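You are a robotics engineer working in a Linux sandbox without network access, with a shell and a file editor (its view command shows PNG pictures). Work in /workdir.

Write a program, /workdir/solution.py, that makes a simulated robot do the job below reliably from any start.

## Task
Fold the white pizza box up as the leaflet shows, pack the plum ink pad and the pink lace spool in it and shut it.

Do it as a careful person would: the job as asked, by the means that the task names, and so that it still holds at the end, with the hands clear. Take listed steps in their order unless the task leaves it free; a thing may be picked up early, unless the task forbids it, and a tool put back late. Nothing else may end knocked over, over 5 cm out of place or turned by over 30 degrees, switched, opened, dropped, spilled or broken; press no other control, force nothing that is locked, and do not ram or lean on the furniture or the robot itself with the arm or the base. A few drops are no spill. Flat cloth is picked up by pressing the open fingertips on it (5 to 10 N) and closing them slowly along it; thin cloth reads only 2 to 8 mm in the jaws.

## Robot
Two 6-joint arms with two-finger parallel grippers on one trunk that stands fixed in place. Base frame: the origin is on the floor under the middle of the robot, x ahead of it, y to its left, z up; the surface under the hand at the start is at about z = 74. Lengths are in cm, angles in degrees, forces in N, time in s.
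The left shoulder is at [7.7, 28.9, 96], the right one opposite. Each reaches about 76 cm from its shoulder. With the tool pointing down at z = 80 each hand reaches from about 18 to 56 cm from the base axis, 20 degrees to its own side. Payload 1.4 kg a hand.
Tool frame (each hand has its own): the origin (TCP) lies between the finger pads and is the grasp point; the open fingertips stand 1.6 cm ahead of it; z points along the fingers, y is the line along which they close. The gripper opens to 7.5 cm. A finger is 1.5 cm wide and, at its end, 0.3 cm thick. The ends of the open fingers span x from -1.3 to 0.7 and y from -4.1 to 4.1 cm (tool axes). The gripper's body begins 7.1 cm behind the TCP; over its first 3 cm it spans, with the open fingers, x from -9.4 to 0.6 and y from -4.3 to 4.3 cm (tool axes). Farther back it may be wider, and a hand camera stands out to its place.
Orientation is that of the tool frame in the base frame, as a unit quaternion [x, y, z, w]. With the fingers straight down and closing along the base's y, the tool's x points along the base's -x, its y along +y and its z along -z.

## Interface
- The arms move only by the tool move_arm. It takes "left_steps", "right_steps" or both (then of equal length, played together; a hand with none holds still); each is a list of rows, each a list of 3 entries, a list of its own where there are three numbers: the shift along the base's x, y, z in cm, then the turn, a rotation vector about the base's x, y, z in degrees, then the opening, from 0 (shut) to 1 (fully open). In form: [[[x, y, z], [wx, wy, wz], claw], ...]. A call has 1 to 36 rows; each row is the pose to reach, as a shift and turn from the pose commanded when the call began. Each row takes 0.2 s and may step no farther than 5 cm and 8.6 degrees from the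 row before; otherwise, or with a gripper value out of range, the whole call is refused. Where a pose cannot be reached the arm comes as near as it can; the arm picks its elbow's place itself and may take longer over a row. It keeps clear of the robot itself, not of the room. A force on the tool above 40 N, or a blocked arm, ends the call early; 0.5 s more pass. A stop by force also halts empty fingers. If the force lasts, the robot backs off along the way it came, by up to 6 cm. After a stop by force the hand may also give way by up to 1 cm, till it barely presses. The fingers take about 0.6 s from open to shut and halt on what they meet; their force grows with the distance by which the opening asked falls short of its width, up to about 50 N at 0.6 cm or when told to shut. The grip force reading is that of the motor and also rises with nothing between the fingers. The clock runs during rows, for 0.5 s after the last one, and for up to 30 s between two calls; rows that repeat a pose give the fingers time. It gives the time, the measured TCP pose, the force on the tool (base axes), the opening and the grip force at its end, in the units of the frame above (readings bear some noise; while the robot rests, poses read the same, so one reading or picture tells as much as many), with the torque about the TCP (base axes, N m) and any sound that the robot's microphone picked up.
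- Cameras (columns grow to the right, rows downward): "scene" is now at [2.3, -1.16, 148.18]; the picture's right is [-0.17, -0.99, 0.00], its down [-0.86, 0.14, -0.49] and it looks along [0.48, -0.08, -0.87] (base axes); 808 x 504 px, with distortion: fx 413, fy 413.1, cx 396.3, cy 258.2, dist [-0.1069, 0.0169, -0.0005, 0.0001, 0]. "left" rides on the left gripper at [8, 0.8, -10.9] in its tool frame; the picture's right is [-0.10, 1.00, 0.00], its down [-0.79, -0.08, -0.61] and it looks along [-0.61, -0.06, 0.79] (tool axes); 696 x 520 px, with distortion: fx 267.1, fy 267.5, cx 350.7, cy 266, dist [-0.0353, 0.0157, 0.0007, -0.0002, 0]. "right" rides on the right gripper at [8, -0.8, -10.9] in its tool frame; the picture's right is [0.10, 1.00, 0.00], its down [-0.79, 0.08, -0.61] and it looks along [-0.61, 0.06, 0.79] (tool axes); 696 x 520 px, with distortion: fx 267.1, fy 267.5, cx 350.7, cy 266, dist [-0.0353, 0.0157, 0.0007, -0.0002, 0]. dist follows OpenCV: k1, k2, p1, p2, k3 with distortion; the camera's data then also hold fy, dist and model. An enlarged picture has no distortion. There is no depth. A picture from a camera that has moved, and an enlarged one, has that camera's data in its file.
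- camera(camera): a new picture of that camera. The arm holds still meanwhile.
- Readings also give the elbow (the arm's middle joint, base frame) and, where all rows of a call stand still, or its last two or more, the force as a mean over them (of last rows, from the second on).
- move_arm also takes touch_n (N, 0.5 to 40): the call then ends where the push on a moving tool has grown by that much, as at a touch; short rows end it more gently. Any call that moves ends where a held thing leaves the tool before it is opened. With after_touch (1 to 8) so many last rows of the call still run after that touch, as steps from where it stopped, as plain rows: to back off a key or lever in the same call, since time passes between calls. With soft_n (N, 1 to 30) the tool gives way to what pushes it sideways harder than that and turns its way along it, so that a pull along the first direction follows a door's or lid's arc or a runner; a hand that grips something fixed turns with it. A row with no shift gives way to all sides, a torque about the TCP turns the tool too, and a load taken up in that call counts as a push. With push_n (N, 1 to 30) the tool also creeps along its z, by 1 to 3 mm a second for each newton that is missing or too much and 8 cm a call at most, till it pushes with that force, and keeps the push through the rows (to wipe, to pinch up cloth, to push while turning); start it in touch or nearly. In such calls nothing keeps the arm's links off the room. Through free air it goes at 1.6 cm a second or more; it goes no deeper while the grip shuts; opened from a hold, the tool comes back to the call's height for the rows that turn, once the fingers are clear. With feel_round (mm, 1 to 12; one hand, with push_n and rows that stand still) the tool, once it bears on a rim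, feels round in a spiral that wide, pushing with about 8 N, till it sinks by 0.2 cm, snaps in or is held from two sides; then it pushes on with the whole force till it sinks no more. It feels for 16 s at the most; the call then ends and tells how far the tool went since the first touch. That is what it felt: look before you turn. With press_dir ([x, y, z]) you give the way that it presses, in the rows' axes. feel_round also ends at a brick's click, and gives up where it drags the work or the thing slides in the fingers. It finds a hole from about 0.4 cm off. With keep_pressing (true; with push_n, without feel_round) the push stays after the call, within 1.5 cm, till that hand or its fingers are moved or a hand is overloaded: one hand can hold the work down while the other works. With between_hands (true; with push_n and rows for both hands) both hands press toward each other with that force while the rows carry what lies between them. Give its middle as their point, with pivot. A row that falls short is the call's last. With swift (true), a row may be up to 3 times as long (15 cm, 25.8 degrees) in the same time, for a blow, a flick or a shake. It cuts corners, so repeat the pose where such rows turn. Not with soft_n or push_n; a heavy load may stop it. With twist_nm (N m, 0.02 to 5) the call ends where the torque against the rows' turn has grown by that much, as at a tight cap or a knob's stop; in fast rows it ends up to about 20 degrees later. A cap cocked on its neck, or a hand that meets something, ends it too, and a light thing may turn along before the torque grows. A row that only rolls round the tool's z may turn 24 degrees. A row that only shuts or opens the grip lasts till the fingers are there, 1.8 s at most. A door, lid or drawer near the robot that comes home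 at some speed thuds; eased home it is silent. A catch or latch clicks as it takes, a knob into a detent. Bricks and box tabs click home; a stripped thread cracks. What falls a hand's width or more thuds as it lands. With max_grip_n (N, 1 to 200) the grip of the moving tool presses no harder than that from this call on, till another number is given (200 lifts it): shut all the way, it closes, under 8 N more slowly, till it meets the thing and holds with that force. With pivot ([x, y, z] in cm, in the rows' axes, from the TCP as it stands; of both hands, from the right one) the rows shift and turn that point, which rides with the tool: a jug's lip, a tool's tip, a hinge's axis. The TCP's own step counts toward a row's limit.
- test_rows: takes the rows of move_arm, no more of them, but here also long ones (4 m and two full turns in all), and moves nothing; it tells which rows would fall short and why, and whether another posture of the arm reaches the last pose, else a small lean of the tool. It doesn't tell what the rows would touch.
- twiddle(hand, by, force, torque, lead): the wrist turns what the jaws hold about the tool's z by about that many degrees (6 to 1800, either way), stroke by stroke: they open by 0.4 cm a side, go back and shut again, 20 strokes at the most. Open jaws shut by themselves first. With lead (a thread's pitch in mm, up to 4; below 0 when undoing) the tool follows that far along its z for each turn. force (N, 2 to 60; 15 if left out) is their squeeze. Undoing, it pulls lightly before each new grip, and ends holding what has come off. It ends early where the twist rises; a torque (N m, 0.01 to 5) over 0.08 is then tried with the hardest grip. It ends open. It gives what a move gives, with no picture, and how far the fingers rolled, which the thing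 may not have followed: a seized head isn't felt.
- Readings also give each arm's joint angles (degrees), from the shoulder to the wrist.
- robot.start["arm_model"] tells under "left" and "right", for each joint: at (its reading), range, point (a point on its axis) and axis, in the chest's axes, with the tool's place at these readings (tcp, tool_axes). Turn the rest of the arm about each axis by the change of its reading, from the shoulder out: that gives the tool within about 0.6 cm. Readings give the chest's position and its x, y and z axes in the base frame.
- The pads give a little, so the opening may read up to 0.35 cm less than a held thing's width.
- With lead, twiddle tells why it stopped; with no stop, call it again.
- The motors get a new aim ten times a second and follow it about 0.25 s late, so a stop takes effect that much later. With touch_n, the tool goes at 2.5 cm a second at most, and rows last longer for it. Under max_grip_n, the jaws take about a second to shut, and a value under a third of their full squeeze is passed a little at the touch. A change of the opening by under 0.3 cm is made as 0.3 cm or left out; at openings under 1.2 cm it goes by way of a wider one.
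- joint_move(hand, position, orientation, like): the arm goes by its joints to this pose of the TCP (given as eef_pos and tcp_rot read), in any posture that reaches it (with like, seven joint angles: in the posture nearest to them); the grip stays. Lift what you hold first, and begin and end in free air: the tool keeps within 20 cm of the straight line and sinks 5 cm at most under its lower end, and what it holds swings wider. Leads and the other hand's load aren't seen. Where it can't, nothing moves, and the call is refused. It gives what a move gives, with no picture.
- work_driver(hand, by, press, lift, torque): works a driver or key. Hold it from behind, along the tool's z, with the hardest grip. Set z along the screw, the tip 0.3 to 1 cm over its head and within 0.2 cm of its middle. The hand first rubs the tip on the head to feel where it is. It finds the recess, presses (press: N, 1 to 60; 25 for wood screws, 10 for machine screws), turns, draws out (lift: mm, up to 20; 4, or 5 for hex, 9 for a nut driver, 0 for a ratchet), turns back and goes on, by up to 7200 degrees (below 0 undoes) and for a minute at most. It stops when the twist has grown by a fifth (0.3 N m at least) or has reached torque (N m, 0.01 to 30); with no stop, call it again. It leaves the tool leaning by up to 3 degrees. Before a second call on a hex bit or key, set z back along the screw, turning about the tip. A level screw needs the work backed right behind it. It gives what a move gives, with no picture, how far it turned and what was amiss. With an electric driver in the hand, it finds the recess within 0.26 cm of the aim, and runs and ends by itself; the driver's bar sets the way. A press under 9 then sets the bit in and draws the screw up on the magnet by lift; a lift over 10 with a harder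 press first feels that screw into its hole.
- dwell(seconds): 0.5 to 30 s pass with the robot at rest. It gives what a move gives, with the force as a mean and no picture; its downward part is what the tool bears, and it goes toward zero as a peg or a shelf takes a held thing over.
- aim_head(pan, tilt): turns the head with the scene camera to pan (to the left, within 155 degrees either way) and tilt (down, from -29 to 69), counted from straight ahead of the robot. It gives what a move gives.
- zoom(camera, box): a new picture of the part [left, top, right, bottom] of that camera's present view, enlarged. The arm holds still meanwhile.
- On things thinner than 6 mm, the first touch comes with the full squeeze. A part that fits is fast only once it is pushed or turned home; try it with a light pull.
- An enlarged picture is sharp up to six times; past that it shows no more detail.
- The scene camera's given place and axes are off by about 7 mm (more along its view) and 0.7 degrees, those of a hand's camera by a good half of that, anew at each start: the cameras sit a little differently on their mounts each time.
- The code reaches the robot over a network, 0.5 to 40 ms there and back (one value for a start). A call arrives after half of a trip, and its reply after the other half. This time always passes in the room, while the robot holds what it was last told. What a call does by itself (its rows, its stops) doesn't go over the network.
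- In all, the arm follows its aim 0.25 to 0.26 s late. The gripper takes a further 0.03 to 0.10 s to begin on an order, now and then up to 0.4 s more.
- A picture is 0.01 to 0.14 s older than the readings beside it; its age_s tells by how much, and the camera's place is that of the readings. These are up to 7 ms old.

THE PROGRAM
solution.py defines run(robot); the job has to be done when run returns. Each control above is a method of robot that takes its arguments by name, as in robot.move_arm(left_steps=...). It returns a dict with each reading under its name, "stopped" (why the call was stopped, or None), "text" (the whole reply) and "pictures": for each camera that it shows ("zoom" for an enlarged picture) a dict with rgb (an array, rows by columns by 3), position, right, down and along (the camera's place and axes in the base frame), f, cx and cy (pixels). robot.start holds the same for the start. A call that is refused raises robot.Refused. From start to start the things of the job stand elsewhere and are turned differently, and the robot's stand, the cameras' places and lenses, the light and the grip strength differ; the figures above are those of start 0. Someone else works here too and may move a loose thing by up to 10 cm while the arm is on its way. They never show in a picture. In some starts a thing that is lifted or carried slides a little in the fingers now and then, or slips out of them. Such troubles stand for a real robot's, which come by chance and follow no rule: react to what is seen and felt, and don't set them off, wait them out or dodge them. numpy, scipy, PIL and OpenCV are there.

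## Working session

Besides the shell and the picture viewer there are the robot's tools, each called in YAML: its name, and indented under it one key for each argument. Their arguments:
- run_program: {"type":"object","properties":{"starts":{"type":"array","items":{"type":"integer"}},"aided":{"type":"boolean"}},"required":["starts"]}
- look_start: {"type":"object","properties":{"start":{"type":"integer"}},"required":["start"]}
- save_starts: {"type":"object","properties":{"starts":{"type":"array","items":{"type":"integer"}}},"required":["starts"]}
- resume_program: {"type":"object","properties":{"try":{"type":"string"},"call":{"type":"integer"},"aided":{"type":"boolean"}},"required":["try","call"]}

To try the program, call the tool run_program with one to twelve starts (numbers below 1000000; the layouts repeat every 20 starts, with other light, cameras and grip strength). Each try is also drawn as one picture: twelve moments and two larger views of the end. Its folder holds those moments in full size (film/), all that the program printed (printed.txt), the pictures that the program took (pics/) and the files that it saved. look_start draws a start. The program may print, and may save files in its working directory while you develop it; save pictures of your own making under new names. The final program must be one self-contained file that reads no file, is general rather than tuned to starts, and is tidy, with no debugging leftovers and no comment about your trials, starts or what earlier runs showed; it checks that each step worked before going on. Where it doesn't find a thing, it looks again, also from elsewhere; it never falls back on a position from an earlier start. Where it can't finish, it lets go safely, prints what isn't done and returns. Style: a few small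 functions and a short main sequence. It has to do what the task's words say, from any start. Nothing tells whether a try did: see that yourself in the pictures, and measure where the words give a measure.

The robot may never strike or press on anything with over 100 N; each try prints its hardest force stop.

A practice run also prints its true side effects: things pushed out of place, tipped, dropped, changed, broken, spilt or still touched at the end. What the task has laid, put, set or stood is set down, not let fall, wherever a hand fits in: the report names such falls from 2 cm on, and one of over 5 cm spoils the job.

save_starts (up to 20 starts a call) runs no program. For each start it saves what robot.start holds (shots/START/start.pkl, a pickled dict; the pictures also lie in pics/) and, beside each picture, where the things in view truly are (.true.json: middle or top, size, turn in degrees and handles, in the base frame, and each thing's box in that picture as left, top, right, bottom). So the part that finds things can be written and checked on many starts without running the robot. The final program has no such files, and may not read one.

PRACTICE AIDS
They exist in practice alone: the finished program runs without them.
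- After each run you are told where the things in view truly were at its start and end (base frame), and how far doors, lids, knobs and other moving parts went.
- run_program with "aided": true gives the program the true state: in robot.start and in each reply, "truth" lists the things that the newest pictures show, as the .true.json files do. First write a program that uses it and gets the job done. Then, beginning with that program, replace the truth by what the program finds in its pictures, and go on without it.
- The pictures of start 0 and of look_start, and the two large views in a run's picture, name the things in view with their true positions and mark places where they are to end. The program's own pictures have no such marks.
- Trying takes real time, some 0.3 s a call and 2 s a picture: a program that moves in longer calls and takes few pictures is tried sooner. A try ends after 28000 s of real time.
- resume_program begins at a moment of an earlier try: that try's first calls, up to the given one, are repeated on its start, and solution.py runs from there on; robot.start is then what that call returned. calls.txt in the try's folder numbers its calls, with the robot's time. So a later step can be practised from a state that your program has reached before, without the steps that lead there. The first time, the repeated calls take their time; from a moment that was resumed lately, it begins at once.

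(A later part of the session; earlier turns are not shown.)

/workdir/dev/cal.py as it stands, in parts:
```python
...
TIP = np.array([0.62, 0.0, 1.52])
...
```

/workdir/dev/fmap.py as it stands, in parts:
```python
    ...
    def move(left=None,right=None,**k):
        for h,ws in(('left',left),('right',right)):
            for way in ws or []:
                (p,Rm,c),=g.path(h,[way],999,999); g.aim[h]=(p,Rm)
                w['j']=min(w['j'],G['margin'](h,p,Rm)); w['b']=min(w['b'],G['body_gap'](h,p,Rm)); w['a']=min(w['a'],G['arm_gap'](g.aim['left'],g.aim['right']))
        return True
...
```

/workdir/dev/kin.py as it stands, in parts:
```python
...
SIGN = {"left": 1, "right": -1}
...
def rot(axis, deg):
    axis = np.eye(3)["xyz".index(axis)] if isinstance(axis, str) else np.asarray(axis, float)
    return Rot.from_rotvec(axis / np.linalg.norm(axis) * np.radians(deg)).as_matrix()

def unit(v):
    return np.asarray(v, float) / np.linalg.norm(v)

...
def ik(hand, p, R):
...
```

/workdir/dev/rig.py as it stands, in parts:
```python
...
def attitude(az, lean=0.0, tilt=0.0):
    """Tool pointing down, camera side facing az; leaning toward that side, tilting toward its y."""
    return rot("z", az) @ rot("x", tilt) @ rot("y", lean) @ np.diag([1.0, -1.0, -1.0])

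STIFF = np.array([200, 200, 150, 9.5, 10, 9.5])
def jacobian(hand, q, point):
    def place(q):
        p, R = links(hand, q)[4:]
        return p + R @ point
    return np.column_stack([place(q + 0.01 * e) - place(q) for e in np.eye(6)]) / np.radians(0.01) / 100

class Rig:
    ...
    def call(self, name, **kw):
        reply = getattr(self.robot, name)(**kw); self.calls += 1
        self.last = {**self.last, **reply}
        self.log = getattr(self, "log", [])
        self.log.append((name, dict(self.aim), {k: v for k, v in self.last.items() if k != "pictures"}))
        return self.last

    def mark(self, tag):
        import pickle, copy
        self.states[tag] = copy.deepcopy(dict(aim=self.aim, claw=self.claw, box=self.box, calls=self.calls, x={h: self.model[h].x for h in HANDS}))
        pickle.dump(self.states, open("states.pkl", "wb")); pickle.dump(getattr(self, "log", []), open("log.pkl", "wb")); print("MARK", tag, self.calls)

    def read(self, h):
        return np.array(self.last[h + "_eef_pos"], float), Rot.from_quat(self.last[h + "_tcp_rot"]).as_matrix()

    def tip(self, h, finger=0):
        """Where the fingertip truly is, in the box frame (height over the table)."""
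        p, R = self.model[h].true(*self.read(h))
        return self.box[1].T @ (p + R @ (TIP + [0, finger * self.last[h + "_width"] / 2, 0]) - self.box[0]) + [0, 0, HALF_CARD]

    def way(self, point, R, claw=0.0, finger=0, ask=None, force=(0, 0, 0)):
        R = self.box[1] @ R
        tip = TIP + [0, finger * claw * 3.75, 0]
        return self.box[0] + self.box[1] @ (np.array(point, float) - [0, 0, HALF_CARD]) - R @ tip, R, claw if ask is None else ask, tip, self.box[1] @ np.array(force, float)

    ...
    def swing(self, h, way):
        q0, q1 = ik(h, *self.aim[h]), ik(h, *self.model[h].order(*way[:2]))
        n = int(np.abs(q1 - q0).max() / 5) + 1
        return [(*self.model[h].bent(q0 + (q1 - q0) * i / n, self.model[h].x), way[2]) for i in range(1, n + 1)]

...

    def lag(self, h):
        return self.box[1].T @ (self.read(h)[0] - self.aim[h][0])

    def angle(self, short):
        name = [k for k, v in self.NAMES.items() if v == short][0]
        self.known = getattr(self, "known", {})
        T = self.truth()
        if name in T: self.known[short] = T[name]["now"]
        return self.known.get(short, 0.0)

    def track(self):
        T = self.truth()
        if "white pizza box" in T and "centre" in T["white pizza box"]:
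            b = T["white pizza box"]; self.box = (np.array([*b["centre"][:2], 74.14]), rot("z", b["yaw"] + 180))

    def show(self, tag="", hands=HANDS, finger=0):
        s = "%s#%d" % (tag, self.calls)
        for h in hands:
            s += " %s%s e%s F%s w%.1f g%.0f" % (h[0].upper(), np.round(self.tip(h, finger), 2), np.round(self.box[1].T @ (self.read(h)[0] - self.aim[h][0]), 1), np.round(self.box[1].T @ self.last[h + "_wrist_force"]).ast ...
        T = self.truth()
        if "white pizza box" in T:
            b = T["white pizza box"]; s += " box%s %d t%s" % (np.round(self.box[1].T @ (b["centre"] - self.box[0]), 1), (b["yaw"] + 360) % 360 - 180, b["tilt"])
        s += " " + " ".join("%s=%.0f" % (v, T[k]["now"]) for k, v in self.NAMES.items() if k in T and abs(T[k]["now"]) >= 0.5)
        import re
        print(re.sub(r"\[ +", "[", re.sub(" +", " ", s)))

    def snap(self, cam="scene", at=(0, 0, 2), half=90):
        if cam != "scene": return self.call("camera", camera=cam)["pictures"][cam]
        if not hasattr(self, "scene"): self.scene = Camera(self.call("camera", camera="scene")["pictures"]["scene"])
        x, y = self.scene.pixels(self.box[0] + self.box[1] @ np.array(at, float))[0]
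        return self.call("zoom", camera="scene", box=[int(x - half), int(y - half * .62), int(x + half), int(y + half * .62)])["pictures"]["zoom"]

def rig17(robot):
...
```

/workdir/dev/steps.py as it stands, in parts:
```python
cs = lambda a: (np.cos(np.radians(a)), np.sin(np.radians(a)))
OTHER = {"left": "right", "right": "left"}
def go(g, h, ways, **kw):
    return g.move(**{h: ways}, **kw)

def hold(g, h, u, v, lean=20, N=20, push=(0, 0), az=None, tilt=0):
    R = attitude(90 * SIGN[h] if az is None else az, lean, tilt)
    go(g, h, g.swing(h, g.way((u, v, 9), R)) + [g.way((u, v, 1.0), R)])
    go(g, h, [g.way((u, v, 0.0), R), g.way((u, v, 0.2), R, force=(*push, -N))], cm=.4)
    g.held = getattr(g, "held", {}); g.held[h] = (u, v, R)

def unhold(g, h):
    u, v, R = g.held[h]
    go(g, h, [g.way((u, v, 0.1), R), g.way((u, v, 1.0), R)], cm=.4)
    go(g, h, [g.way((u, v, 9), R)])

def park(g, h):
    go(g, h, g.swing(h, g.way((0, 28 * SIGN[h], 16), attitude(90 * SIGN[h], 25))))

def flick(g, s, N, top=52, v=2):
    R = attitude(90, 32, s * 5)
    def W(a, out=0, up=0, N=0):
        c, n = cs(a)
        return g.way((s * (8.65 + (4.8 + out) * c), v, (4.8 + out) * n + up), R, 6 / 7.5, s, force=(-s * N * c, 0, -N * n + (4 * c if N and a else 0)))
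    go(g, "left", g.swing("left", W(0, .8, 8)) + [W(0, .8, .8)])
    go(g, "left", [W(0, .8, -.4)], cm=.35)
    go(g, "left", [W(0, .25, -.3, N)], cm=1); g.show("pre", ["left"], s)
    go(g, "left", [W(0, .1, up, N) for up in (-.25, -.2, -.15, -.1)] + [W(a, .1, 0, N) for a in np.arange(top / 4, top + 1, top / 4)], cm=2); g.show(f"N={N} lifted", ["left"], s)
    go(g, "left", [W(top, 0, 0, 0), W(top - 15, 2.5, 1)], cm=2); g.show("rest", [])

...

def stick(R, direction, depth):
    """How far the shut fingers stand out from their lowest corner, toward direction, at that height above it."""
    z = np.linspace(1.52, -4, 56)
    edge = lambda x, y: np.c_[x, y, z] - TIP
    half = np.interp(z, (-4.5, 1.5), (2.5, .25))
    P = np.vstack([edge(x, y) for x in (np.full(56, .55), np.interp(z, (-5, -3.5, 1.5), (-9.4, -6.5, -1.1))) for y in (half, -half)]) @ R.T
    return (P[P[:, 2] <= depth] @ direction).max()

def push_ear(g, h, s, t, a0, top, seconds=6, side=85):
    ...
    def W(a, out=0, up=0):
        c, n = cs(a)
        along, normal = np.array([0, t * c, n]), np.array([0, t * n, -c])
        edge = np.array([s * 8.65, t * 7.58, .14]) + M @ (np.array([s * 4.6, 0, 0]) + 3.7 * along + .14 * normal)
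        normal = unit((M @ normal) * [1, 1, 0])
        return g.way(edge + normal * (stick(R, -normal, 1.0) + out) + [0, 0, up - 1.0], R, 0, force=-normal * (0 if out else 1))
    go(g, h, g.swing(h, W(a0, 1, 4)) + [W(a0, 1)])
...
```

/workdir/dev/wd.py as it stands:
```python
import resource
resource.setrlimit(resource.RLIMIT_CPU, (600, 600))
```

```bash
cd /workdir; python3 - <<'EOF'
import re
s=open('dev/steps.py').read()
a=s.index('def flick'); b=s.index('def stick')
s=s[:a]+'''def flick(g, h, s, N, top=52, v=2.5):
    m = SIGN[h]; R = attitude(90 * m, 32, s * m * 5)
    def W(a, out=0, up=0, N=0):
        c, n = cs(a)
        return g.way((s * (8.65 + (4.8 + out) * c), m * v, (4.8 + out) * n + up), R, 6 / 7.5, s * m, force=(-s * N * c, 0, -N * n + (4 * c if N and a else 0)))
    go(g, h, g.swing(h, W(0, .8, 8)) + [W(0, .8, .8)])
    go(g, h, [W(0, .8, -.4)], cm=.35)
    go(g, h, [W(0, .25, -.3, N)], cm=1); g.show("pre", [h], s * m)
    go(g, h, [W(0, .1, up, N) for up in (-.25, -.2, -.15, -.1)] + [W(a, .1, 0, N) for a in np.arange(top / 4, top + 1, top / 4)], cm=2); g.show(f"N={N} lifted", [h], s * m)
    go(g, h, [W(top, 0, 0, 0), W(top - 15, 2.5, 1)], cm=2); g.show("rest", [])

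def push_side(g, h, s, a0, top, seconds=4, v=2.5):
    m = SIGN[h]; R = attitude(90 * m, 32, 0)
    def W(a, out=0, down=0, N=0):
        c, n = cs(a)
        opening = np.interp(a, (30, 100), (0, 7.5))
        k = np.clip((a - 80) / 30, 0, 1)
        edge = np.array([4.8 * c + .14 * n + .25 + .3, 4.8 * n - .85])
        face = np.array([3.8 * c + .14 * n + .25, .14 + 3.8 * n - .14 * c])
        x, w = edge + k * (face - edge)
        f = np.array([-1, 0]) if a < 90 else np.array([-n, c])
        return g.way((s * (8.65 + x + out), m * v, w - down), R, opening / 7.5, -s * m, force=(s * N * f[0], 0, N * f[1]))
    go(g, h, [W(a0, 1.0, -2.5), W(a0, 1.0), W(a0, 0, N=2)], cm=1.2)
    arc = [a for a in np.arange(a0 + 10, top, 10)] + [top]
    force = lambda a: np.interp(a, (a0, a0 + 15, 45, 70), (2, 8, 7, 4.5)) if a0 < 30 else 4.5
    go(g, h, [W(a, N=force(a)) for a in arc], cm=1.0); g.show(f"over {top}", [h], -s * m)
    g.call("dwell", seconds=seconds); g.show("dwelt", [])
    go(g, h, [W(a) for a in np.arange(top - 12, .7 * (top - 16) - 10, -12)] + [W(.7 * (top - 16) - 10, .8), W(.7 * (top - 16) - 10, .8, -3)], cm=1.5); g.show("rest", [])

def drag(g, target, yaw=0, spots={"left": (0, 4), "right": (0, -15)}, N=6):
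    p0, R0 = g.box; a0 = np.degrees(np.arctan2(R0[1, 0], R0[0, 0])); p1 = np.array([*target, p0[2]])
    A = {h: attitude(110 * SIGN[h], 22) for h in spots}
    def W(h, k, w, N=0, pull=0):
        place = lambda k: p0 + (p1 - p0) * k + rot("z", a0 + (yaw - a0) * k) @ [*spots[h], 0]
        d = place(k + .01) - place(k)
        return g.way(R0.T @ (place(k) - p0) + [0, 0, w], R0.T @ A[h], force=R0.T @ (unit(d) * pull - [0, 0, N]))
    g.move(**{h: g.swing(h, W(h, 0, 9)) + [W(h, 0, 1)] for h in spots})
    g.move(**{h: [W(h, 0, .1), W(h, 0, .2, N)] for h in spots}, cm=.4); g.show("down")
    g.move(**{h: [W(h, k, .2, N, .6 * N) for k in np.linspace(.1, 1, 10)] + [W(h, 1, .2, N)] for h in spots}, cm=1.5); g.show("dragged")
    g.move(**{h: [W(h, 1, .2), W(h, 1, 1), W(h, 1, 9)] for h in spots})
    g.track(); print("box", g.box[0], np.degrees(np.arctan2(g.box[1][1, 0], g.box[1][0, 0])))

'''+s[b:]
s=s.replace("stick(R, -normal, 1.0) + out) + [0, 0, up - 1.0]","stick(R, -normal, 2.0) + out) + [0, 0, up - 2.0]")
open('dev/steps.py','w').write(s)
EOF
XS='range(36,46,2)' YS='(3,6,9)' timeout 500 python3 dev/fmap.py 'hold(g,"right",-4.5,-1.5,N=24,push=(3,0),tilt=10,lean=25); flick(g,"left",1,17)' 'hold(g,"left",4.5,2,N=24,push=(-3,0),tilt=10,lean=25); flick(g,"right",-1,17)' 'hold(g,"left",4.5,2,N=24,push=(-3,0),tilt=10,lean=25);  push_side(g,"right",-1,25,142)' 'hold(g,"right",0,-11,N=12); push_ear(g,"left",1,1,0,142);push_ear(g,"left",-1,1,0,142)' 'hold(g,"left",0,11,N=12); push_ear(g,"right",1,-1,0,142);push_ear(g,"right",-1,-1,0,142)'
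```

```text
hold(g,"right",-4.5,-1.5,N=24,push=(3,0),tilt=10,lean=25); flick(g,"left",1,17)
         x=36       |    x=38       |    x=40       |    x=42       |    x=44      
y=  3  27  6.9  3.5 |  22  8.8  3.3 |  17  9.9  3.3 |  11  9.9  3.2 |      ---    
y=  6  26  7.0  3.4 |  22  8.9  3.3 |  17  9.9  3.2 |  11  9.9  3.1 |      ---    
y=  9  24  7.1  3.2 |  20  9.0  3.2 |  15  9.9  3.1 |  10  9.9  3.1 |      ---    
hold(g,"left",4.5,2,N=24,push=(-3,0),tilt=10,lean=25); flick(g,"right",-1,17)
         x=36       |    x=38       |    x=40       |    x=42       |    x=44      
y=  3  34  3.4  0.6 |  30  5.4  0.3 |  26  7.4  0.1 |  21  9.4  0.2 |  15  9.9  0.4
y=  6  34  3.4  0.9 |  31  5.4  0.6 |  27  7.4  0.3 |  22  9.4  0.2 |  17  9.9  0.3
y=  9  34  3.4  1.2 |  30  5.4  0.8 |  27  7.4  0.5 |  22  9.4  0.4 |  17  9.9  0.3
hold(g,"left",4.5,2,N=24,push=(-3,0),tilt=10,lean=25);  push_side(g,"right",-1,25,142)
         x=36       |    x=38       |    x=40       |    x=42       |    x=44      
y=  3  34  0.7  5.5 |  30  2.7  5.4 |  26  4.7  5.4 |  21  6.7  5.4 |  15  8.7  5.4
y=  6  34  0.7  5.6 |  31  2.7  5.5 |  27  4.7  5.5 |  22  6.7  5.5 |  17  8.7  5.5
y=  9  34  0.7  5.7 |  30  2.7  5.6 |  27  4.7  5.6 |  22  6.7  5.6 |  17  8.7  5.6
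hold(g,"right",0,-11,N=12); push_ear(g,"left",1,1,0,142);push_ear(g,"left",-1,1,0,142)
         x=36       |    x=38       |    x=40       |    x=42       |    x=44      
y=  3  27  4.8  5.6 |  31  6.8  5.8 |  35  8.8  5.9 |  30  9.9  6.0 |  24  9.9  6.2
y=  6  24  4.8  5.4 |  28  6.8  5.5 |  33  8.8  5.6 |  30  9.9  5.7 |  24  9.9  5.8
y=  9  22  4.8  5.2 |  27  6.8  5.3 |  31  8.8  5.4 |  29  9.9  5.5 |  24  9.9  5.6
hold(g,"left",0,11,N=12); push_ear(g,"right",1,-1,0,142);push_ear(g,"right",-1,-1,0,142)
         x=36       |    x=38       |    x=40       |    x=42       |    x=44      
y=  3  34  4.1  6.8 |  38  6.1  6.9 |  34  8.1  6.9 |  29  9.9  6.9 |  21  9.9  7.0
y=  6  39  4.1  6.7 |  38  6.1  6.8 |  33  8.1  6.8 |  27  9.9  6.8 |      ---    
y=  9  41  4.1  6.6 |  36  6.1  6.7 |  31  8.1  6.7 |  23  9.9  6.7 |      ---    
```

```bash
cd /workdir; XS='range(38,43,2)' YS='(6,)' timeout 500 python3 dev/fmap.py 'hold(g,"left",5,2,N=24,push=(-3,0),tilt=15,lean=25); flick(g,"right",-1,17,v=3)' 'hold(g,"left",5,2,N=24,push=(-3,0),tilt=10,lean=32); flick(g,"right",-1,17,v=3)' 'hold(g,"left",5,2,N=24,push=(-3,0),tilt=-15,lean=25); flick(g,"right",-1,17,v=3)' 'hold(g,"left",5,2,N=24,push=(-3,0),az=70,tilt=10,lean=25); flick(g,"right",-1,17,v=3)'
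cat > dev/e23.py <<'EOF'
def run(robot):
    g = rig17(robot); g.expect = {"far": 80}
    g.held = {"right": (-4.5, -1.5, attitude(-90, 20, 10))}
    go(g, "left", [g.way((8, 8, 10), attitude(90, 30))]); unhold(g, "right"); park(g, "left"); g.track()
    drag(g, (41, 6))
    hold(g, "left", 5, 2, N=24, push=(-3, 0), tilt=-15, lean=25); g.show("held", ["left"]); g.mark("held")
    for N in (15, 18):
        g.track(); flick(g, "right", -1, N, v=3)
        if g.angle("near") > 6: break
    else: return
    g.track(); push_side(g, "right", -1, g.angle("near"), 140, 8, v=3); g.expect["near"] = 84
    go(g, "right", [g.way((-8, -8, 10), attitude(-90, 30))]); unhold(g, "left"); park(g, "left"); park(g, "right"); g.snap(half=130); g.mark("sides"); g.track()
    for h, t, tag in (("left", 1, "F"), ("right", -1, "B")):
        hold(g, OTHER[h], 0, -11 * t, N=12); g.track()
        for s, name in ((1, "f"), (-1, "n")):
            push_ear(g, h, s, t, g.angle(name + tag + "e") - 5, 142, side=g.angle("far" if s > 0 else "near"))
        park(g, h); unhold(g, OTHER[h]); park(g, OTHER[h]); g.mark("ears" + tag); g.track()
    g.snap(half=130); g.snap("left"); g.snap("right")
EOF
timeout 120 python3 dev/mk.py e23.py 029_start17 far135
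```

```text
hold(g,"left",5,2,N=24,push=(-3,0),tilt=15,lean=25); flick(g,"right",-1,17,v=3)
         x=38       |    x=40       |    x=42      
y=  6  21  5.4  2.6 |  17  7.4  2.4 |  10  9.4  2.2
hold(g,"left",5,2,N=24,push=(-3,0),tilt=10,lean=32); flick(g,"right",-1,17,v=3)
         x=38       |    x=40       |    x=42      
y=  6  35  5.4  0.9 |  31  7.4  0.7 |  27  9.4  0.6
hold(g,"left",5,2,N=24,push=(-3,0),tilt=-15,lean=25); flick(g,"right",-1,17,v=3)
         x=38       |    x=40       |    x=42      
y=  6  47  5.4  0.3 |  51  7.4  0.0 |  54  9.4 -0.2
hold(g,"left",5,2,N=24,push=(-3,0),az=70,tilt=10,lean=25); flick(g,"right",-1,17,v=3)
         x=38       |    x=40       |    x=42      
y=  6  15  5.4  1.2 |  10  7.4  0.9 |   3  9.4  0.8
resume call 25
dry ok, rows 510
flick:418<run:487 {'arms': (0.4, '')}
flick:419<run:487 {'arms': (0.5, '')}
flick:420<run:487 {'arms': (-0.0, '')}
flick:421<run:487 {'arms': (-0.1, '')}
flick:422<run:487 {'arms': (1.3, '')}
push_side:435<run:490 {'arms': (0.6, ''), 'rbody': (0.2, '')}
push_side:438<run:490 {'arms': (-0.4, '')}
push_side:440<run:490 {'arms': (0.7, ''), 'rbody': (1.4, '')}
unhold:407<run:491 {'lbox': (-0.1, 'near/1')}
unhold:408<run:491 {'arms': (0.9, '')}
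```

```bash
cd /workdir; sed -i 's/tilt=-15, lean=25/tilt=14, lean=29/; s/go(g, "right", \[g.way((-8, -8, 10), attitude(-90, 30))\]); unhold(g, "left"); park(g, "left"); park(g, "right")/go(g, "right", [g.way((-8, -8, 10), attitude(-90, 30))]); park(g, "right"); unhold(g, "left"); park(g, "left")/' dev/e23.py; timeout 120 python3 dev/mk.py e23.py 029_start17 far135
```

```text
resume call 25
dry ok, rows 477
hold:402<run:485 {'lbox': (-0.1, 'far/1')}
flick:420<run:487 {'arms': (1.6, '')}
flick:421<run:487 {'arms': (1.4, '')}
push_side:435<run:490 {'rbody': (0.2, '')}
push_side:440<run:490 {'rbody': (1.4, '')}
unhold:407<run:491 {'lbox': (-0.1, 'far/1')}
```

```bash
cd /workdir; cat > dev/e23.py <<'EOF'
def run(robot):
    g = rig17(robot); g.expect = {}
    drag(g, (41, 6))
    for s, name, h, spot, tilt in ((-1, "near", "right", (5, 2), 14), (1, "far", "left", (-2.5, -2), 6)):
        o = OTHER[h]
        hold(g, o, *spot, N=24, push=(3 * s, 0), tilt=tilt, lean=28); g.show("held", [o]); g.mark("held" + name)
        for N in (15, 18):
            g.track(); flick(g, h, s, N, v=3)
            if g.angle(name) > 6: break
        else: return
        g.track(); push_side(g, h, s, g.angle(name), 140, 8, v=3); g.expect[name] = 84
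        park(g, h); unhold(g, o); park(g, o); g.track()
    g.snap(half=130); g.mark("sides")
    for h, t, tag in (("left", 1, "F"), ("right", -1, "B")):
        hold(g, OTHER[h], 0, -11 * t, N=12); g.track()
        for s, name in ((1, "f"), (-1, "n")):
            push_ear(g, h, s, t, g.angle(name + tag + "e") - 5, 142, side=g.angle("far" if s > 0 else "near"))
        park(g, h); unhold(g, OTHER[h]); park(g, OTHER[h]); g.mark("ears" + tag); g.track()
    g.snap(half=130); g.snap("left"); g.snap("right")
EOF
timeout 120 python3 dev/mk.py e23.py 006_start17 ready
```

```text
resume call 4
dry ok, rows 625
flick:420<run:487 {'arms': (1.6, '')}
flick:421<run:487 {'arms': (1.4, '')}
push_side:435<run:490 {'rbody': (0.2, '')}
push_side:440<run:490 {'rbody': (1.4, '')}
hold:402<run:485 {'rbox': (-0.1, 'near back ear/1')}
flick:420<run:487 {'arms': (1.8, '')}
flick:421<run:487 {'arms': (1.0, '')}
flick:422<run:487 {'arms': (1.2, '')}
unhold:407<run:491 {'rbox': (-0.1, 'near/1')}
```

```bash
cd /workdir; sed -i 's/^    g.track(); print("box", g.box\[0\]/    g.box = (p1, rot("z", yaw)); g.track(); print("box", g.box[0]/' dev/steps.py; timeout 120 python3 dev/mk.py e23.py 006_start17 ready
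```

```text
resume call 4
dry ok, rows 643
flick:420<run:487 {'arms': (1.0, '')}
flick:421<run:487 {'arms': (0.8, '')}
hold:402<run:485 {'rbox': (-0.1, 'near/1')}
flick:420<run:487 {'arms': (1.8, '')}
flick:421<run:487 {'arms': (1.1, '')}
flick:422<run:487 {'arms': (1.3, '')}
unhold:407<run:491 {'rbox': (0.0, 'near/1')}
```

resume_program:
  try: "006_start17"
  call: 4
  aided: true

```text
start 17: the program ran to its end; ended at 46 s after 16 calls; force stops 0; side effects: kit box is still touched; picture: runs/031_start17/film.png
truly, at the start (base frame, cm): white pizza box middle [36.2, 5.1, 74.1], turned 178.0 degrees; plum ink pad middle [47.3, 34.3, 74.8], turned -69.0 degrees; white pizza box inside top [36.2, 4.9, 74.3], turned 178.0 degrees; pink lace spool middle [47.8, -30.7, 74.9], turned -83.0 degrees; white pizza box wall top middle [36.7, 18.2, 74.1], turned to -0.0 degrees (shut 90.0, open 0.0); white pizza box front wall middle [36.6, 15.4, 74.1], turned to -0.0 degrees (shut 90.0, open 0.0); white pizza box inner wall middle [36.8, 20.9, 74.1], turned to 0.0 degrees (shut 90.0, open 0.0); white pizza box lid middle [35.5, -15.0, 74.1], turned to 0.0 degrees (shut 90.0, open 0.0); white pizza box back wall middle [35.8, -5.2, 74.1], turned to -0.0 degrees (shut 90.0, open 0.0); white pizza box right lid wing middle [25.4, -14.9, 74.1], turned to 0.0 degrees (shut 90.0, open 0.0); white pizza box right back ear middle [24.8, -4.8, 74.1], turned to 0.0 degrees (shut 90.0, open 0.0); white pizza box right front ear middle [25.5, 16.0, 74.1], turned to -0.0 degrees (shut 90.0, open 0.0); white pizza box left front ear middle [47.6, 15.2, 74.1], turned to -0.0 degrees (shut 90.0, open 0.0); white pizza box lid flap middle [35.1, -24.3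, 74.1], turned to 0.0 degrees (shut 90.0, open 0.0); white pizza box left lid wing middle [45.5, -15.7, 74.1], turned to 0.0 degrees (shut 90.0, open 0.0); white pizza box left back ear middle [46.9, -5.6, 74.1], turned to 0.0 degrees (shut 90.0, open 0.0)
truly, at the end (base frame, cm): white pizza box middle [40.2, 5.8, 74.1], turned -178.0 degrees; plum ink pad middle [47.3, 34.3, 74.8], turned -69.0 degrees; white pizza box inside top [40.2, 5.6, 74.3], turned -178.0 degrees; pink lace spool middle [47.8, -30.7, 74.9], turned -83.0 degrees; white pizza box left side middle [51.2, 6.1, 74.2], turned to 0.0 degrees (shut 90.0, open 0.0); white pizza box right side middle [29.1, 5.4, 74.2], turned to 0.1 degrees (shut 90.0, open 0.0); white pizza box front wall middle [39.8, 16.1, 74.2], turned to 0.0 degrees (shut 90.0, open 0.0); white pizza box left front ear middle [50.9, 16.6, 74.2], turned to 0.0 degrees (shut 90.0, open 0.0); white pizza box right back ear middle [29.4, -4.8, 74.2], turned to 0.0 degrees (shut 90.0, open 0.0); white pizza box wall top middle [39.7, 18.8, 74.2], turned to 0.0 degrees (shut 90.0, open 0.0); white pizza box back wall middle [40.5, -4.5, 74.2], turned to 0.0 degrees (shut 90.0, open 0.0); white pizza box left back ear middle [51.5, -4.1, 74.2], turned to 0.0 degrees (shut 90.0, open 0.0); white pizza box inner wall middle [39.7, 21.5, 74.2], turned to 0.0 degrees (shut 90.0, open 0.0); white pizza box right front ear middle [28.8, 15.9, 74.2], turned to 0.0 degrees (shut 90.0, open 0.0); white pizza box right lid wing middle [30.8, -15.0, 74.2], turned to 0.1 degrees (shut 90.0, open 0.0); white pizza box lid middle [40.8, -14.3, 74.2], turned to -0.0 degrees (shut 90.0, open 0.0)
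truly, parts that move: white pizza box wall top turns from 90 (shut) to 0 (open) degrees: -0 at the start, -0 to -0 on the way, 0 at the end; white pizza box front wall turns from 90 (shut) to 0 (open) degrees: -0 at the start, -0 to -0 on the way, 0 at the end; white pizza box inner wall turns from 90 (shut) to 0 (open) degrees: 0 at the start, 0 to 0 on the way, 0 at the end; white pizza box lid turns from 90 (shut) to 0 (open) degrees: 0 at the start, 0 to 0 on the way, -0 at the end; white pizza box back wall turns from 90 (shut) to 0 (open) degrees: -0 at the start, -0 to -0 on the way, 0 at the end; white pizza box right lid wing turns from 90 (shut) to 0 (open) degrees: 0 at the start, 0 to 0.1 on the way, 0.1 at the end; white pizza box right back ear turns from 90 (shut) to 0 (open) degrees: 0 at the start, 0 to 0 on the way, 0 at the end; white pizza box right front ear turns from 90 (shut) to 0 (open) degrees: -0 at the start, -0 to -0 on the way, 0 at the end
down#6 L[-0.15 4.12 0.14] e[1.2 -0.9 0.8] F[1 -1 15] w0.0 g44 R[-0.18 -15.04 0.27] e[0.7 0.7 0.7] F[0 0 16] w0.0 g44 box[0. 0. -0.] -2 t0 
dragged#7 L[3.75 5.32 0.07] e[0.6 -0.7 0.8] F[-2 1 15] w0.0 g44 R[4.09 -14.21 0.23] e[-0.3 0.4 0.8] F[-1 0 17] w0.0 g44 box[3.2 0.8 -0. ] -1 t0 
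box [39.4   5.8  74.14] -1.0000000000000029
held#10 L[4.04 2.56 -0.85] e[2.8 -3.2 2.3] F[9 -4 32] w0.0 g44 box[0. 0. -0.] -1 t0 
MARK heldnear 10
pre#13 R[-12.51 -2.98 0.18] e[-6.9 -2. -3.2] F[-21 -6 10] w6.2 g10 box[0. 0. -0.] -1 t0 
N=15 lifted#14 R[-7.09 -3.76 3.67] e[-0. 0.1 0. ] F[-1 -1 -1] w6.0 g0 box[0.3 0. -0. ] 0 t0 
rest#15 box[0.3 0. -0. ] 0 t0 
pre#18 R[-12.32 -3.01 0.23] e[-8.4 -2.3 -4.4] F[-28 -11 9] w6.2 g11 box[0.1 0. -0. ] 0 t0 
N=18 lifted#19 R[-6.13 -4.05 3.56] e[-0. 0.2 -0.1] F[0 0 -2] w6.0 g0 box[0.5 0. -0. ] 2 t0 
rest#20 box[0.5 0. -0. ] 2 t0
```

```bash
cd /workdir
python3 - <<'EOF'
s=open('/workdir/dev/rig.py').read()
s=s.replace('''    def lag(self, h):''','''    def force(self, h, finger=0):
        """Force of the fingertip on the work (box frame), from the joints' give."""
        q = ik(h, *self.read(h)); J = jacobian(h, q, TIP + [0, finger * self.last[h + "_width"] / 2, 0])
        w = 1 / np.array([1, 1, 1, .15, .15, .15])
        return self.box[1].T @ np.linalg.lstsq(J.T * w[:, None], w * STIFF * np.radians(ik(h, *self.aim[h]) - q), rcond=None)[0]

    def lag(self, h):''')
s=s.replace('''s += " %s%s e%s F%s w%.1f g%.0f" % (h[0].upper(), np.round(self.tip(h, finger), 2), np.round(self.box[1].T @ (self.read(h)[0] - self.aim[h][0]), 1), np.round(self.box[1].T @ self.last[h + "_wrist_force"]).astype(int), self.last[h + "_width"], self.last[h + "_grip_force"])''','''s += " %s%s f%s w%.1f" % (h[0].upper(), np.round(self.tip(h, finger), 2), np.round(self.force(h, finger), 1), self.last[h + "_width"])''')
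open('/workdir/dev/rig.py','w').write(s)
EOF
cat > dev/e24.py <<'EOF'
def run(robot):
    g = rig17(robot); g.expect = {}
    h, s, m = "right", -1, -1
    for tilt, lean, N in ((8, 32, 7), (2, 32, 7), (-4, 32, 7), (-12, 32, 7), (2, 3, 7), (-8, 3, 7)):
        g.track()
        R = attitude(90 * m, lean, s * m * tilt)
        def W(a, out=0, up=0, N=0, down=0):
            c, n = cs(a)
            return g.way((s * (8.65 + (4.8 + out) * c), m * 5, (4.8 + out) * n + up), R, 6 / 7.5, s * m, force=(-s * N, 0, -down))
        go(g, h, g.swing(h, W(0, .8, 3)) + [W(0, .8, .8)])
        go(g, h, [W(0, .6, -.1), W(0, .6, -.1, 0, 3)], cm=.35); g.show(f"tilt {tilt} lean {lean} down", [h], s * m)
        go(g, h, [W(0, .1, -.1, n, 3) for n in np.linspace(1, N, 7)], cm=1); g.show("pre", [h], s * m)
        out = []
        for a in range(0, 27, 3):
            go(g, h, [W(a, .1, 0, N)], cm=1)
            f = g.force(h, s * m); out.append("%.1f(%.2f %.1f %.1f)" % (g.angle("near"), g.tip(h, s * m)[2], f[0], f[2]))
            if a > 6 and abs(f[0]) < 2: break
        print(" ".join(out))
        go(g, h, [W(a, 0, 0, 0), W(a, 1.5, 1)], cm=2)
    g.mark("end")
EOF
timeout 120 python3 dev/mk.py e24.py 031_start17 heldnear
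```

```text
resume call 10
dry ok, rows 157
run:497 {'arms': (1.8, '')}
run:500 {'arms': (1.9, '')}
run:497 {'arms': (1.0, '')}
run:500 {'arms': (0.9, '')}
run:500 {'arms': (0.8, '')}
run:500 {'arms': (0.7, '')}
run:500 {'arms': (0.7, '')}
run:504 {'arms': (1.2, '')}
```

resume_program:
  try: "031_start17"
  call: 10
  aided: true

```text
start 17: the program ran to its end; ended at 90 s after 58 calls; force stops 3, the hardest at 53 N; side effects: kit box is still touched; picture: runs/032_start17/film.png
truly, at the start (base frame, cm): white pizza box middle [36.2, 5.1, 74.1], turned 178.0 degrees; plum ink pad middle [47.3, 34.3, 74.8], turned -69.0 degrees; white pizza box inside top [36.2, 4.9, 74.3], turned 178.0 degrees; pink lace spool middle [47.8, -30.7, 74.9], turned -83.0 degrees; white pizza box wall top middle [36.7, 18.2, 74.1], turned to -0.0 degrees (shut 90.0, open 0.0); white pizza box front wall middle [36.6, 15.4, 74.1], turned to -0.0 degrees (shut 90.0, open 0.0); white pizza box inner wall middle [36.8, 20.9, 74.1], turned to 0.0 degrees (shut 90.0, open 0.0); white pizza box lid middle [35.5, -15.0, 74.1], turned to 0.0 degrees (shut 90.0, open 0.0); white pizza box back wall middle [35.8, -5.2, 74.1], turned to -0.0 degrees (shut 90.0, open 0.0); white pizza box right lid wing middle [25.4, -14.9, 74.1], turned to 0.0 degrees (shut 90.0, open 0.0); white pizza box right back ear middle [24.8, -4.8, 74.1], turned to 0.0 degrees (shut 90.0, open 0.0); white pizza box right front ear middle [25.5, 16.0, 74.1], turned to -0.0 degrees (shut 90.0, open 0.0); white pizza box left front ear middle [47.6, 15.2, 74.1], turned to -0.0 degrees (shut 90.0, open 0.0); white pizza box lid flap middle [35.1, -24.3, 74.1], turned to 0.0 degrees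 (shut 90.0, open 0.0); white pizza box left lid wing middle [45.5, -15.7, 74.1], turned to 0.0 degrees (shut 90.0, open 0.0); white pizza box left back ear middle [46.9, -5.6, 74.1], turned to 0.0 degrees (shut 90.0, open 0.0)
truly, at the end (base frame, cm): white pizza box middle [43.1, 7.3, 74.1], turned 179.0 degrees; plum ink pad middle [47.3, 34.3, 74.8], turned -69.0 degrees; white pizza box inside top [43.1, 7.1, 74.3], turned 179.0 degrees; pink lace spool middle [47.8, -30.7, 74.9], turned -83.0 degrees; white pizza box right side middle [32.1, 7.5, 74.2], turned to 0.3 degrees (shut 90.0, open 0.0); white pizza box right back ear middle [31.9, -2.8, 74.2], turned to 0.3 degrees (shut 90.0, open 0.0); white pizza box left side middle [54.2, 7.1, 74.2], turned to 0.0 degrees (shut 90.0, open 0.0); white pizza box front wall middle [43.3, 17.6, 74.2], turned to 0.0 degrees (shut 90.0, open 0.0); white pizza box back wall middle [43.0, -3.0, 74.1], turned to 0.0 degrees (shut 90.0, open 0.0); white pizza box wall top middle [43.3, 20.4, 74.2], turned to 0.0 degrees (shut 90.0, open 0.0); white pizza box left front ear middle [54.3, 17.6, 74.2], turned to 0.0 degrees (shut 90.0, open 0.0); white pizza box left back ear middle [54.0, -3.1, 74.2], turned to 0.0 degrees (shut 90.0, open 0.0); white pizza box inner wall middle [43.4, 23.1, 74.2], turned to 0.0 degrees (shut 90.0, open 0.0); white pizza box right front ear middle [32.2, 18.0, 74.2], turned to 0.1 degrees (shut 90.0, open 0.0); white pizza box right lid wing middle [32.8, -13.0, 74.2], turned to 0.1 degrees (shut 90.0, open 0.0); white pizza box lid middle [42.8, -12.8, 74.2], turned to -0.0 degrees (shut 90.0, open 0.0)
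truly, parts that move: white pizza box wall top turns from 90 (shut) to 0 (open) degrees: -0 at the start, -0 to -0 on the way, 0 at the end; white pizza box front wall turns from 90 (shut) to 0 (open) degrees: -0 at the start, -0 to 0.2 on the way, 0 at the end; white pizza box inner wall turns from 90 (shut) to 0 (open) degrees: 0 at the start, 0 to 0 on the way, 0 at the end; white pizza box lid turns from 90 (shut) to 0 (open) degrees: 0 at the start, 0 to 0 on the way, -0 at the end; white pizza box back wall turns from 90 (shut) to 0 (open) degrees: -0 at the start, -0 to -0 on the way, 0 at the end; white pizza box right lid wing turns from 90 (shut) to 0 (open) degrees: 0 at the start, 0 to 0.1 on the way, 0.1 at the end; white pizza box right back ear turns from 90 (shut) to 0 (open) degrees: 0 at the start, 0 to 0.3 on the way, 0.3 at the end; white pizza box right front ear turns from 90 (shut) to 0 (open) degrees: -0 at the start, -0 to 0.1 on the way, 0.1 at the end
 6.1 0.5) 0.1(2.17 1.6 -0.1)
tilt -4 lean 32 down#34 R[-14.26 -4.97 0.59] f[-1.2 4.8 -14. ] w5.9 box[-0. 0.1 -0. ] -1 t0 
pre#35 R[-13.62 -5. 0.68] f[5.5 5.6 -15.6] w5.8 box[-0. 0.1 -0. ] -1 t0 
0.1(0.55 1.7 -2.1) 0.1(0.66 0.5 2.2) 0.1(1.05 0.3 1.2) 0.1(1.36 0.3 0.3)
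STOPPED stopped in row 5 (right hand): the force on the tool passed its limit at 42 N (the readings are from after the stop); the commanded pose is now the measured one []
tilt -12 lean 32 down#42 R[-14.39 -5.01 1.78] f[0. 0. 0.] w6.0 box[0. 0. -0.] -1 t0 
STOPPED stopped in row 4 (right hand): the force on the tool passed its limit at 53 N (the readings are from after the stop); the commanded pose is now the measured one []
pre#43 R[-14.38 -4.98 1.87] f[0. 0. 0.] w6.0 box[0. 0. -0.] -1 t0 
STOPPED stopped in row 6 (right hand): the force on the tool passed its limit at 45 N (the readings are from after the stop); the commanded pose is now the measured one []
0.1(1.96 0.0 0.0) 0.1(1.23 4.2 -9.0) 0.1(1.27 4.8 -6.2) 0.1(1.30 5.4 -3.1) 0.1(1.34 5.7 -0.7) 0.1(1.16 4.6 3.8) 0.1(0.81 0.5 9.4)
tilt 2 lean 3 down#53 R[-13.9 -5.25 -0.1 ] f[-0.7 0.5 -3.1] w6.0 box[0. 0. -0.] -1 t0 
pre#54 R[-13.31 -5.24 -0.08] f[6.2 0.8 -3. ] w6.1 box[0.2 -0.1 -0. ] -1 t0 
0.1(0.01 5.8 0.1) 0.1(0.08 5.7 1.9) 0.0(0.14 4.1 4.0) 0.0(0.18 2.1 6.3) 0.1(0.26 1.1 8.1)
tilt -8 lean 3 down#62 R[-13.79 -5.48 0.6 ] f[-1.9 0.8 -8.5] w6.0 box[0. 0. -0.] -1 t0 
STOPPED None ['right hand out of reach, approached as far as the arm can: row 3 (row 3: the arm would meet the other arm; short by 0.4 cm and 1.0 degrees)']
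pre#63 R[-13.55 -5.47 0.68] f[0. 0. 0.] w5.9 box[0. 0. -0.] -1 t0 
STOPPED None ['right hand out of reach, approached as far as the arm can: row 1 (row 1: the arm would meet the other arm; short by 0.9 cm and 2.0 degrees)']
STOPPED None ['right hand out of reach, approached as far as the arm can: row 1 (row 1: the arm would meet the other arm; short by 0.8 cm and 2.0 degrees)']
STOPPED None ['right hand out of reach, approached as far as the arm can: row 1 (row 1: the arm would meet the other arm; short by 0.8 cm and 2.0 degrees)']
STOPPED None ['right hand out of reach, approached as far as the arm can: row 1 (row 1: the arm would meet the other arm; short by 0.9 cm and 2.0 degrees)']
0.3(0.68 0.0 0.0) 0.3(0.68 0.0 0.0) 0.3(0.68 0.0 0.0) 0.3(0.68 0.0 0.0)
STOPPED None ['right hand out of reach, approached as far as the arm can: row 1 (row 1: the arm would meet the other arm; short by 0.5 cm and 3.0 degrees)']
MARK end 68
```

```bash
cd /workdir; head -12 runs/032_start17/printed.txt | cut -c1-300; cat runs/032_start17/calls.txt | head -14 | cut -c1-200
```

```text
tilt 8 lean 32 down#12 R[-14.28 -5.11 -0.01] f[0.5 1.6 -7. ] w6.0 box[0. 0. -0.] -1 t0 
pre#13 R[-13.45 -5.16 0.09] f[7.1 2.9 -9. ] w6.1 box[0. 0. -0.] -1 t0 
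0.0(0.20 6.3 -4.5) 0.4(0.30 6.1 -0.3) 3.9(0.58 6.2 -1.3) 6.3(0.80 6.1 -0.3) 8.6(0.97 6.0 1.6) 11.7(1.25 6.0 0.8) 0.1(2.39 1.6 0.2)
tilt 2 lean 32 down#23 R[-14.14 -5.29 -0. ] f[-0.3 2.3 -7.5] w6.0 box[0. 0. -0.] -1 t0 
pre#24 R[-13.03 -5.06 0.1 ] f[5.9 2.5 -7.5] w6.1 box[0. 0. -0.] -1 t0 
0.5(0.19 5.9 -3.6) 0.6(0.22 6.0 0.8) 3.2(0.49 5.9 0.7) 6.1(0.71 6.0 1.3) 9.3(0.96 6.0 1.1) 11.7(1.25 6.1 0.5) 0.1(2.17 1.6 -0.1)
tilt -4 lean 32 down#34 R[-14.26 -4.97 0.59] f[-1.2 4.8 -14. ] w5.9 box[-0. 0.1 -0. ] -1 t0 
pre#35 R[-13.62 -5. 0.68] f[5.5 5.6 -15.6] w5.8 box[-0. 0.1 -0. ] -1 t0 
0.1(0.55 1.7 -2.1) 0.1(0.66 0.5 2.2) 0.1(1.05 0.3 1.2) 0.1(1.36 0.3 0.3)
STOPPED stopped in row 5 (right hand): the force on the tool passed its limit at 42 N (the readings are from after the stop); the commanded pose is now the measured one []
tilt -12 lean 32 down#42 R[-14.39 -5.01 1.78] f[0. 0. 0.] w6.0 box[0. 0. -0.] -1 t0 
STOPPED stopped in row 4 (right hand): the force on the tool passed its limit at 53 N (the readings are from after the stop); the commanded pose is now the measured one []
1 6.0 s move_arm
2 7.0 s aim_head
3 7.1 s camera
4 7.1 s zoom
5 11.5 s move_arm
6 13.6 s move_arm
7 17.0 s move_arm
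8 18.5 s move_arm
9 21.0 s move_arm
10 25.4 s move_arm
11 27.7 s move_arm
12 29.4 s move_arm
13 31.5 s move_arm
14 32.5 s move_arm
```

```bash
cd /workdir; cat > dev/e24.py <<'EOF'
def run(robot):
    g = rig17(robot); g.expect = {}
    h, s, m = "right", -1, -1
    g.show("holder", ["left"])
    for tilt, lean, N, top in ((6, 32, 12, 9), (6, 32, 16, 9), (6, 32, 20, 9), (6, 32, 10, 42)):
        g.track()
        R = attitude(90 * m, lean, s * m * tilt)
        def W(a, out=0, up=0, N=0, down=0):
            c, n = cs(a)
            return g.way((s * (8.65 + (4.8 + out) * c), m * 3.5, (4.8 + out) * n + up), R, 6 / 7.5, s * m, force=(-s * N, 0, -down))
        go(g, h, g.swing(h, W(0, .8, 3)) + [W(0, .8, .8)])
        go(g, h, [W(0, .6, -.1), W(0, .6, -.1, 0, 2)], cm=.35); g.show(f"N {N} down", [h], s * m)
        go(g, h, [W(0, .1, -.1, n, 2) for n in np.linspace(1, N, 9)], cm=1); g.show("pre", [h], s * m)
        out = []
        for a in range(0, top + 1, 3):
            go(g, h, [W(a, .1, 0, N)], cm=1)
            f = g.force(h, s * m); out.append("%.1f(%.2f %.2f %.1f %.1f)" % (g.angle("near"), *g.tip(h, s * m)[::2], f[0], f[2]))
            if a > 6 and abs(f[0]) < 2.5: break
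        print(" ".join(out)); g.show("end", ["left"])
        go(g, h, [W(a, 0, 0, n) for n in np.linspace(N, 0, 5)] + [W(a, 1.5, 1)], cm=2)
    g.mark("end")
EOF
timeout 120 python3 dev/mk.py e24.py 031_start17 heldnear
```

```text
resume call 10
dry ok, rows 139
run:498 {'arms': (1.3, '')}
run:501 {'arms': (0.8, '')}
run:501 {'arms': (0.7, '')}
run:501 {'arms': (0.7, '')}
run:501 {'arms': (0.7, '')}
run:505 {'arms': (0.6, '')}
run:498 {'arms': (-0.4, '')}
run:501 {'arms': (-0.4, '')}
run:501 {'arms': (-0.2, '')}
run:501 {'arms': (0.1, '')}
run:501 {'arms': (0.3, '')}
run:505 {'arms': (0.1, '')}
```

resume_program:
  try: "031_start17"
  call: 10
  aided: true

```text
start 17: the program ran to its end; ended at 81 s after 43 calls; force stops 1, the hardest at 40 N; side effects: kit box is still touched; picture: runs/033_start17/film.png
truly, at the start (base frame, cm): white pizza box middle [36.2, 5.1, 74.1], turned 178.0 degrees; plum ink pad middle [47.3, 34.3, 74.8], turned -69.0 degrees; white pizza box inside top [36.2, 4.9, 74.3], turned 178.0 degrees; pink lace spool middle [47.8, -30.7, 74.9], turned -83.0 degrees; white pizza box wall top middle [36.7, 18.2, 74.1], turned to -0.0 degrees (shut 90.0, open 0.0); white pizza box front wall middle [36.6, 15.4, 74.1], turned to -0.0 degrees (shut 90.0, open 0.0); white pizza box inner wall middle [36.8, 20.9, 74.1], turned to 0.0 degrees (shut 90.0, open 0.0); white pizza box lid middle [35.5, -15.0, 74.1], turned to 0.0 degrees (shut 90.0, open 0.0); white pizza box back wall middle [35.8, -5.2, 74.1], turned to -0.0 degrees (shut 90.0, open 0.0); white pizza box right lid wing middle [25.4, -14.9, 74.1], turned to 0.0 degrees (shut 90.0, open 0.0); white pizza box right back ear middle [24.8, -4.8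, 74.1], turned to 0.0 degrees (shut 90.0, open 0.0); white pizza box right front ear middle [25.5, 16.0, 74.1], turned to -0.0 degrees (shut 90.0, open 0.0); white pizza box left front ear middle [47.6, 15.2, 74.1], turned to -0.0 degrees (shut 90.0, open 0.0); white pizza box lid flap middle [35.1, -24.3, 74.1], turned to 0.0 degrees (shut 90.0, open 0.0); white pizza box left lid wing middle [45.5, -15.7, 74.1], turned to 0.0 degrees (shut 90.0, open 0.0); white pizza box left back ear middle [46.9, -5.6, 74.1], turned to 0.0 degrees (shut 90.0, open 0.0)
truly, at the end (base frame, cm): white pizza box middle [42.4, 5.9, 74.1], turned -176.0 degrees; plum ink pad middle [47.3, 34.3, 74.8], turned -69.0 degrees; white pizza box inside top [42.4, 5.7, 74.3], turned -176.0 degrees; white pizza box left side middle [53.5, 6.7, 74.2], turned to 0.0 degrees (shut 90.0, open 0.0); white pizza box right side middle [31.4, 5.1, 74.1], turned to -0.0 degrees (shut 90.0, open 0.0); white pizza box front wall middle [41.6, 16.2, 74.2], turned to 0.0 degrees (shut 90.0, open 0.0); white pizza box right back ear middle [32.2, -5.2, 74.2], turned to 0.1 degrees (shut 90.0, open 0.0); white pizza box left front ear middle [52.6, 17.2, 74.2], turned to 0.1 degrees (shut 90.0, open 0.0); white pizza box wall top middle [41.4, 18.9, 74.2], turned to -0.0 degrees (shut 90.0, open 0.0); white pizza box back wall middle [43.2, -4.4, 74.2], turned to 0.0 degrees (shut 90.0, open 0.0); white pizza box inner wall middle [41.2, 21.6, 74.2], turned to 0.0 degrees (shut 90.0, open 0.0); white pizza box left back ear middle [54.2, -3.5, 74.2], turned to 0.1 degrees (shut 90.0, open 0.0); white pizza box right front ear middle [30.6, 15.5, 74.2], turned to 0.1 degrees (shut 90.0, open 0.0); white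 pizza box right lid wing middle [34.0, -15.2, 74.2], turned to 0.1 degrees (shut 90.0, open 0.0); white pizza box lid middle [43.9, -14.2, 74.2], turned to -0.0 degrees (shut 90.0, open 0.0); white pizza box left lid wing middle [54.0, -13.7, 74.2], turned to 0.1 degrees (shut 90.0, open 0.0)
truly, parts that move: white pizza box wall top turns from 90 (shut) to 0 (open) degrees: -0 at the start, -0 to -0 on the way, -0 at the end; white pizza box front wall turns from 90 (shut) to 0 (open) degrees: -0 at the start, -0 to -0 on the way, 0 at the end; white pizza box inner wall turns from 90 (shut) to 0 (open) degrees: 0 at the start, 0 to 0 on the way, 0 at the end; white pizza box lid turns from 90 (shut) to 0 (open) degrees: 0 at the start, 0 to 0 on the way, -0 at the end; white pizza box back wall turns from 90 (shut) to 0 (open) degrees: -0 at the start, -0 to -0 on the way, 0 at the end; white pizza box right lid wing turns from 90 (shut) to 0 (open) degrees: 0 at the start, 0 to 0.1 on the way, 0.1 at the end; white pizza box right back ear turns from 90 (shut) to 0 (open) degrees: 0 at the start, 0 to 0.1 on the way, 0.1 at the end; white pizza box right front ear turns from 90 (shut) to 0 (open) degrees: -0 at the start, -0.1 to 0.1 on the way, 0.1 at the end
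holder#10 L[4.05 2.56 -0.87] f[-2.6 2.5 -15.2] w0.0 box[0. 0. -0.] -1 t0 
N 12 down#12 R[-14.31 -3.55 0.01] f[0.3 1. -5.1] w6.0 box[0. 0. -0.] -1 t0 
pre#13 R[-12.72 -3.63 0.14] f[10.8 2.9 -7.1] w6.1 box[0. 0. -0.] -1 t0 
-0.0(-12.69 0.21 10.7 -3.8) 0.1(-12.67 0.29 10.6 -0.3) 2.3(-12.66 0.48 10.6 1.0) 5.3(-12.67 0.74 10.5 1.0)
end#17 L[4.05 2.56 -0.89] f[-2.7 2.6 -15.2] w0.0 box[0. 0. -0.] -1 t0 near=5
N 16 down#20 R[-14.3 -3.68 0.04] f[0.3 2.3 -6.9] w6.0 box[0. 0. -0.] -1 t0 near=1
pre#21 R[-12.5 -3.63 0.2 ] f[14.6 3.3 -7.9] w6.2 box[0. 0. -0.] -1 t0 near=1
0.8(-12.47 0.28 14.4 -5.0) 0.8(-12.47 0.32 14.2 -0.4) 3.8(-12.41 0.59 14.2 -0.9) 6.6(-12.40 0.83 14.1 -0.6)
end#25 L[4.1 2.58 -0.89] f[-2.7 2.5 -15.2] w0.0 box[0.1 0.1 -0. ] -1 t0 near=7
N 20 down#28 R[-14.39 -3.63 0.01] f[0.5 1.8 -5.8] w6.0 box[-0. 0.1 -0. ] -1 t0 near=1
STOPPED stopped in row 18 (left hand): the force on the tool passed its limit at 40 N (the readings are from after the stop); the commanded pose is now the measured one []
pre#29 R[-12.18 -4. 0.22] f[0. 0. 0.] w6.0 box[1.7 0.2 -0. ] 3 t0 near=1
1.0(-1.18 5.10 -6.4 8.1) 1.0(-1.11 5.29 -8.5 10.9) 1.0(-1.09 5.56 -9.0 11.6) 1.0(-1.03 5.83 -9.0 11.7)
end#33 L[6.03 2.39 0.04] f[-3.8 -1.3 -25.1] w0.0 box[2.9 0.1 -0. ] 4 t0 near=1
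N 10 down#36 R[-13.4 -3.39 0.21] f[-0.9 1.7 -5.7] w6.0 box[0. 0. -0.] 4 t0 
pre#37 R[-6.32 -2.12 1.85] f[-2.3 -1.5 3.2] w6.0 box[0. 0. -0.] 4 t0 
-0.0(-6.11 2.23 -3.0 4.4) -0.0(-6.05 2.41 -4.1 6.9) -0.0(-6.04 2.62 -4.5 7.6) -0.0(-5.98 2.97 -3.8 5.7) -0.0(-5.94 3.27 -3.6 5.2) -0.0(-5.88 3.45 -4.0 6.0) -0.0(-5.87 3.64 -4.0 6.5) -0.0(-5.80 3.89 -4.0 6.4) -0.0(-5.60 4.14 -4.0 6.4) -0.0(-5.49 4.28 -4.5 7.8) -0.0(-5.38 4.54 -4.2 7.0) -0.0(-5.19 4.71 -4.6 7.9) -0.0(-5.06 4.90 -4.5 7.8) -0.0(-4.86 5.17 -4.5 8.0) -0.0(-4.74 5.40 -4.1 6.8)
end#52 L[3.26 2.06 0.04] f[-3.9 -1. -25.1] w0.0 box[0. 0. -0.] 4 t0 
MARK end 53
```

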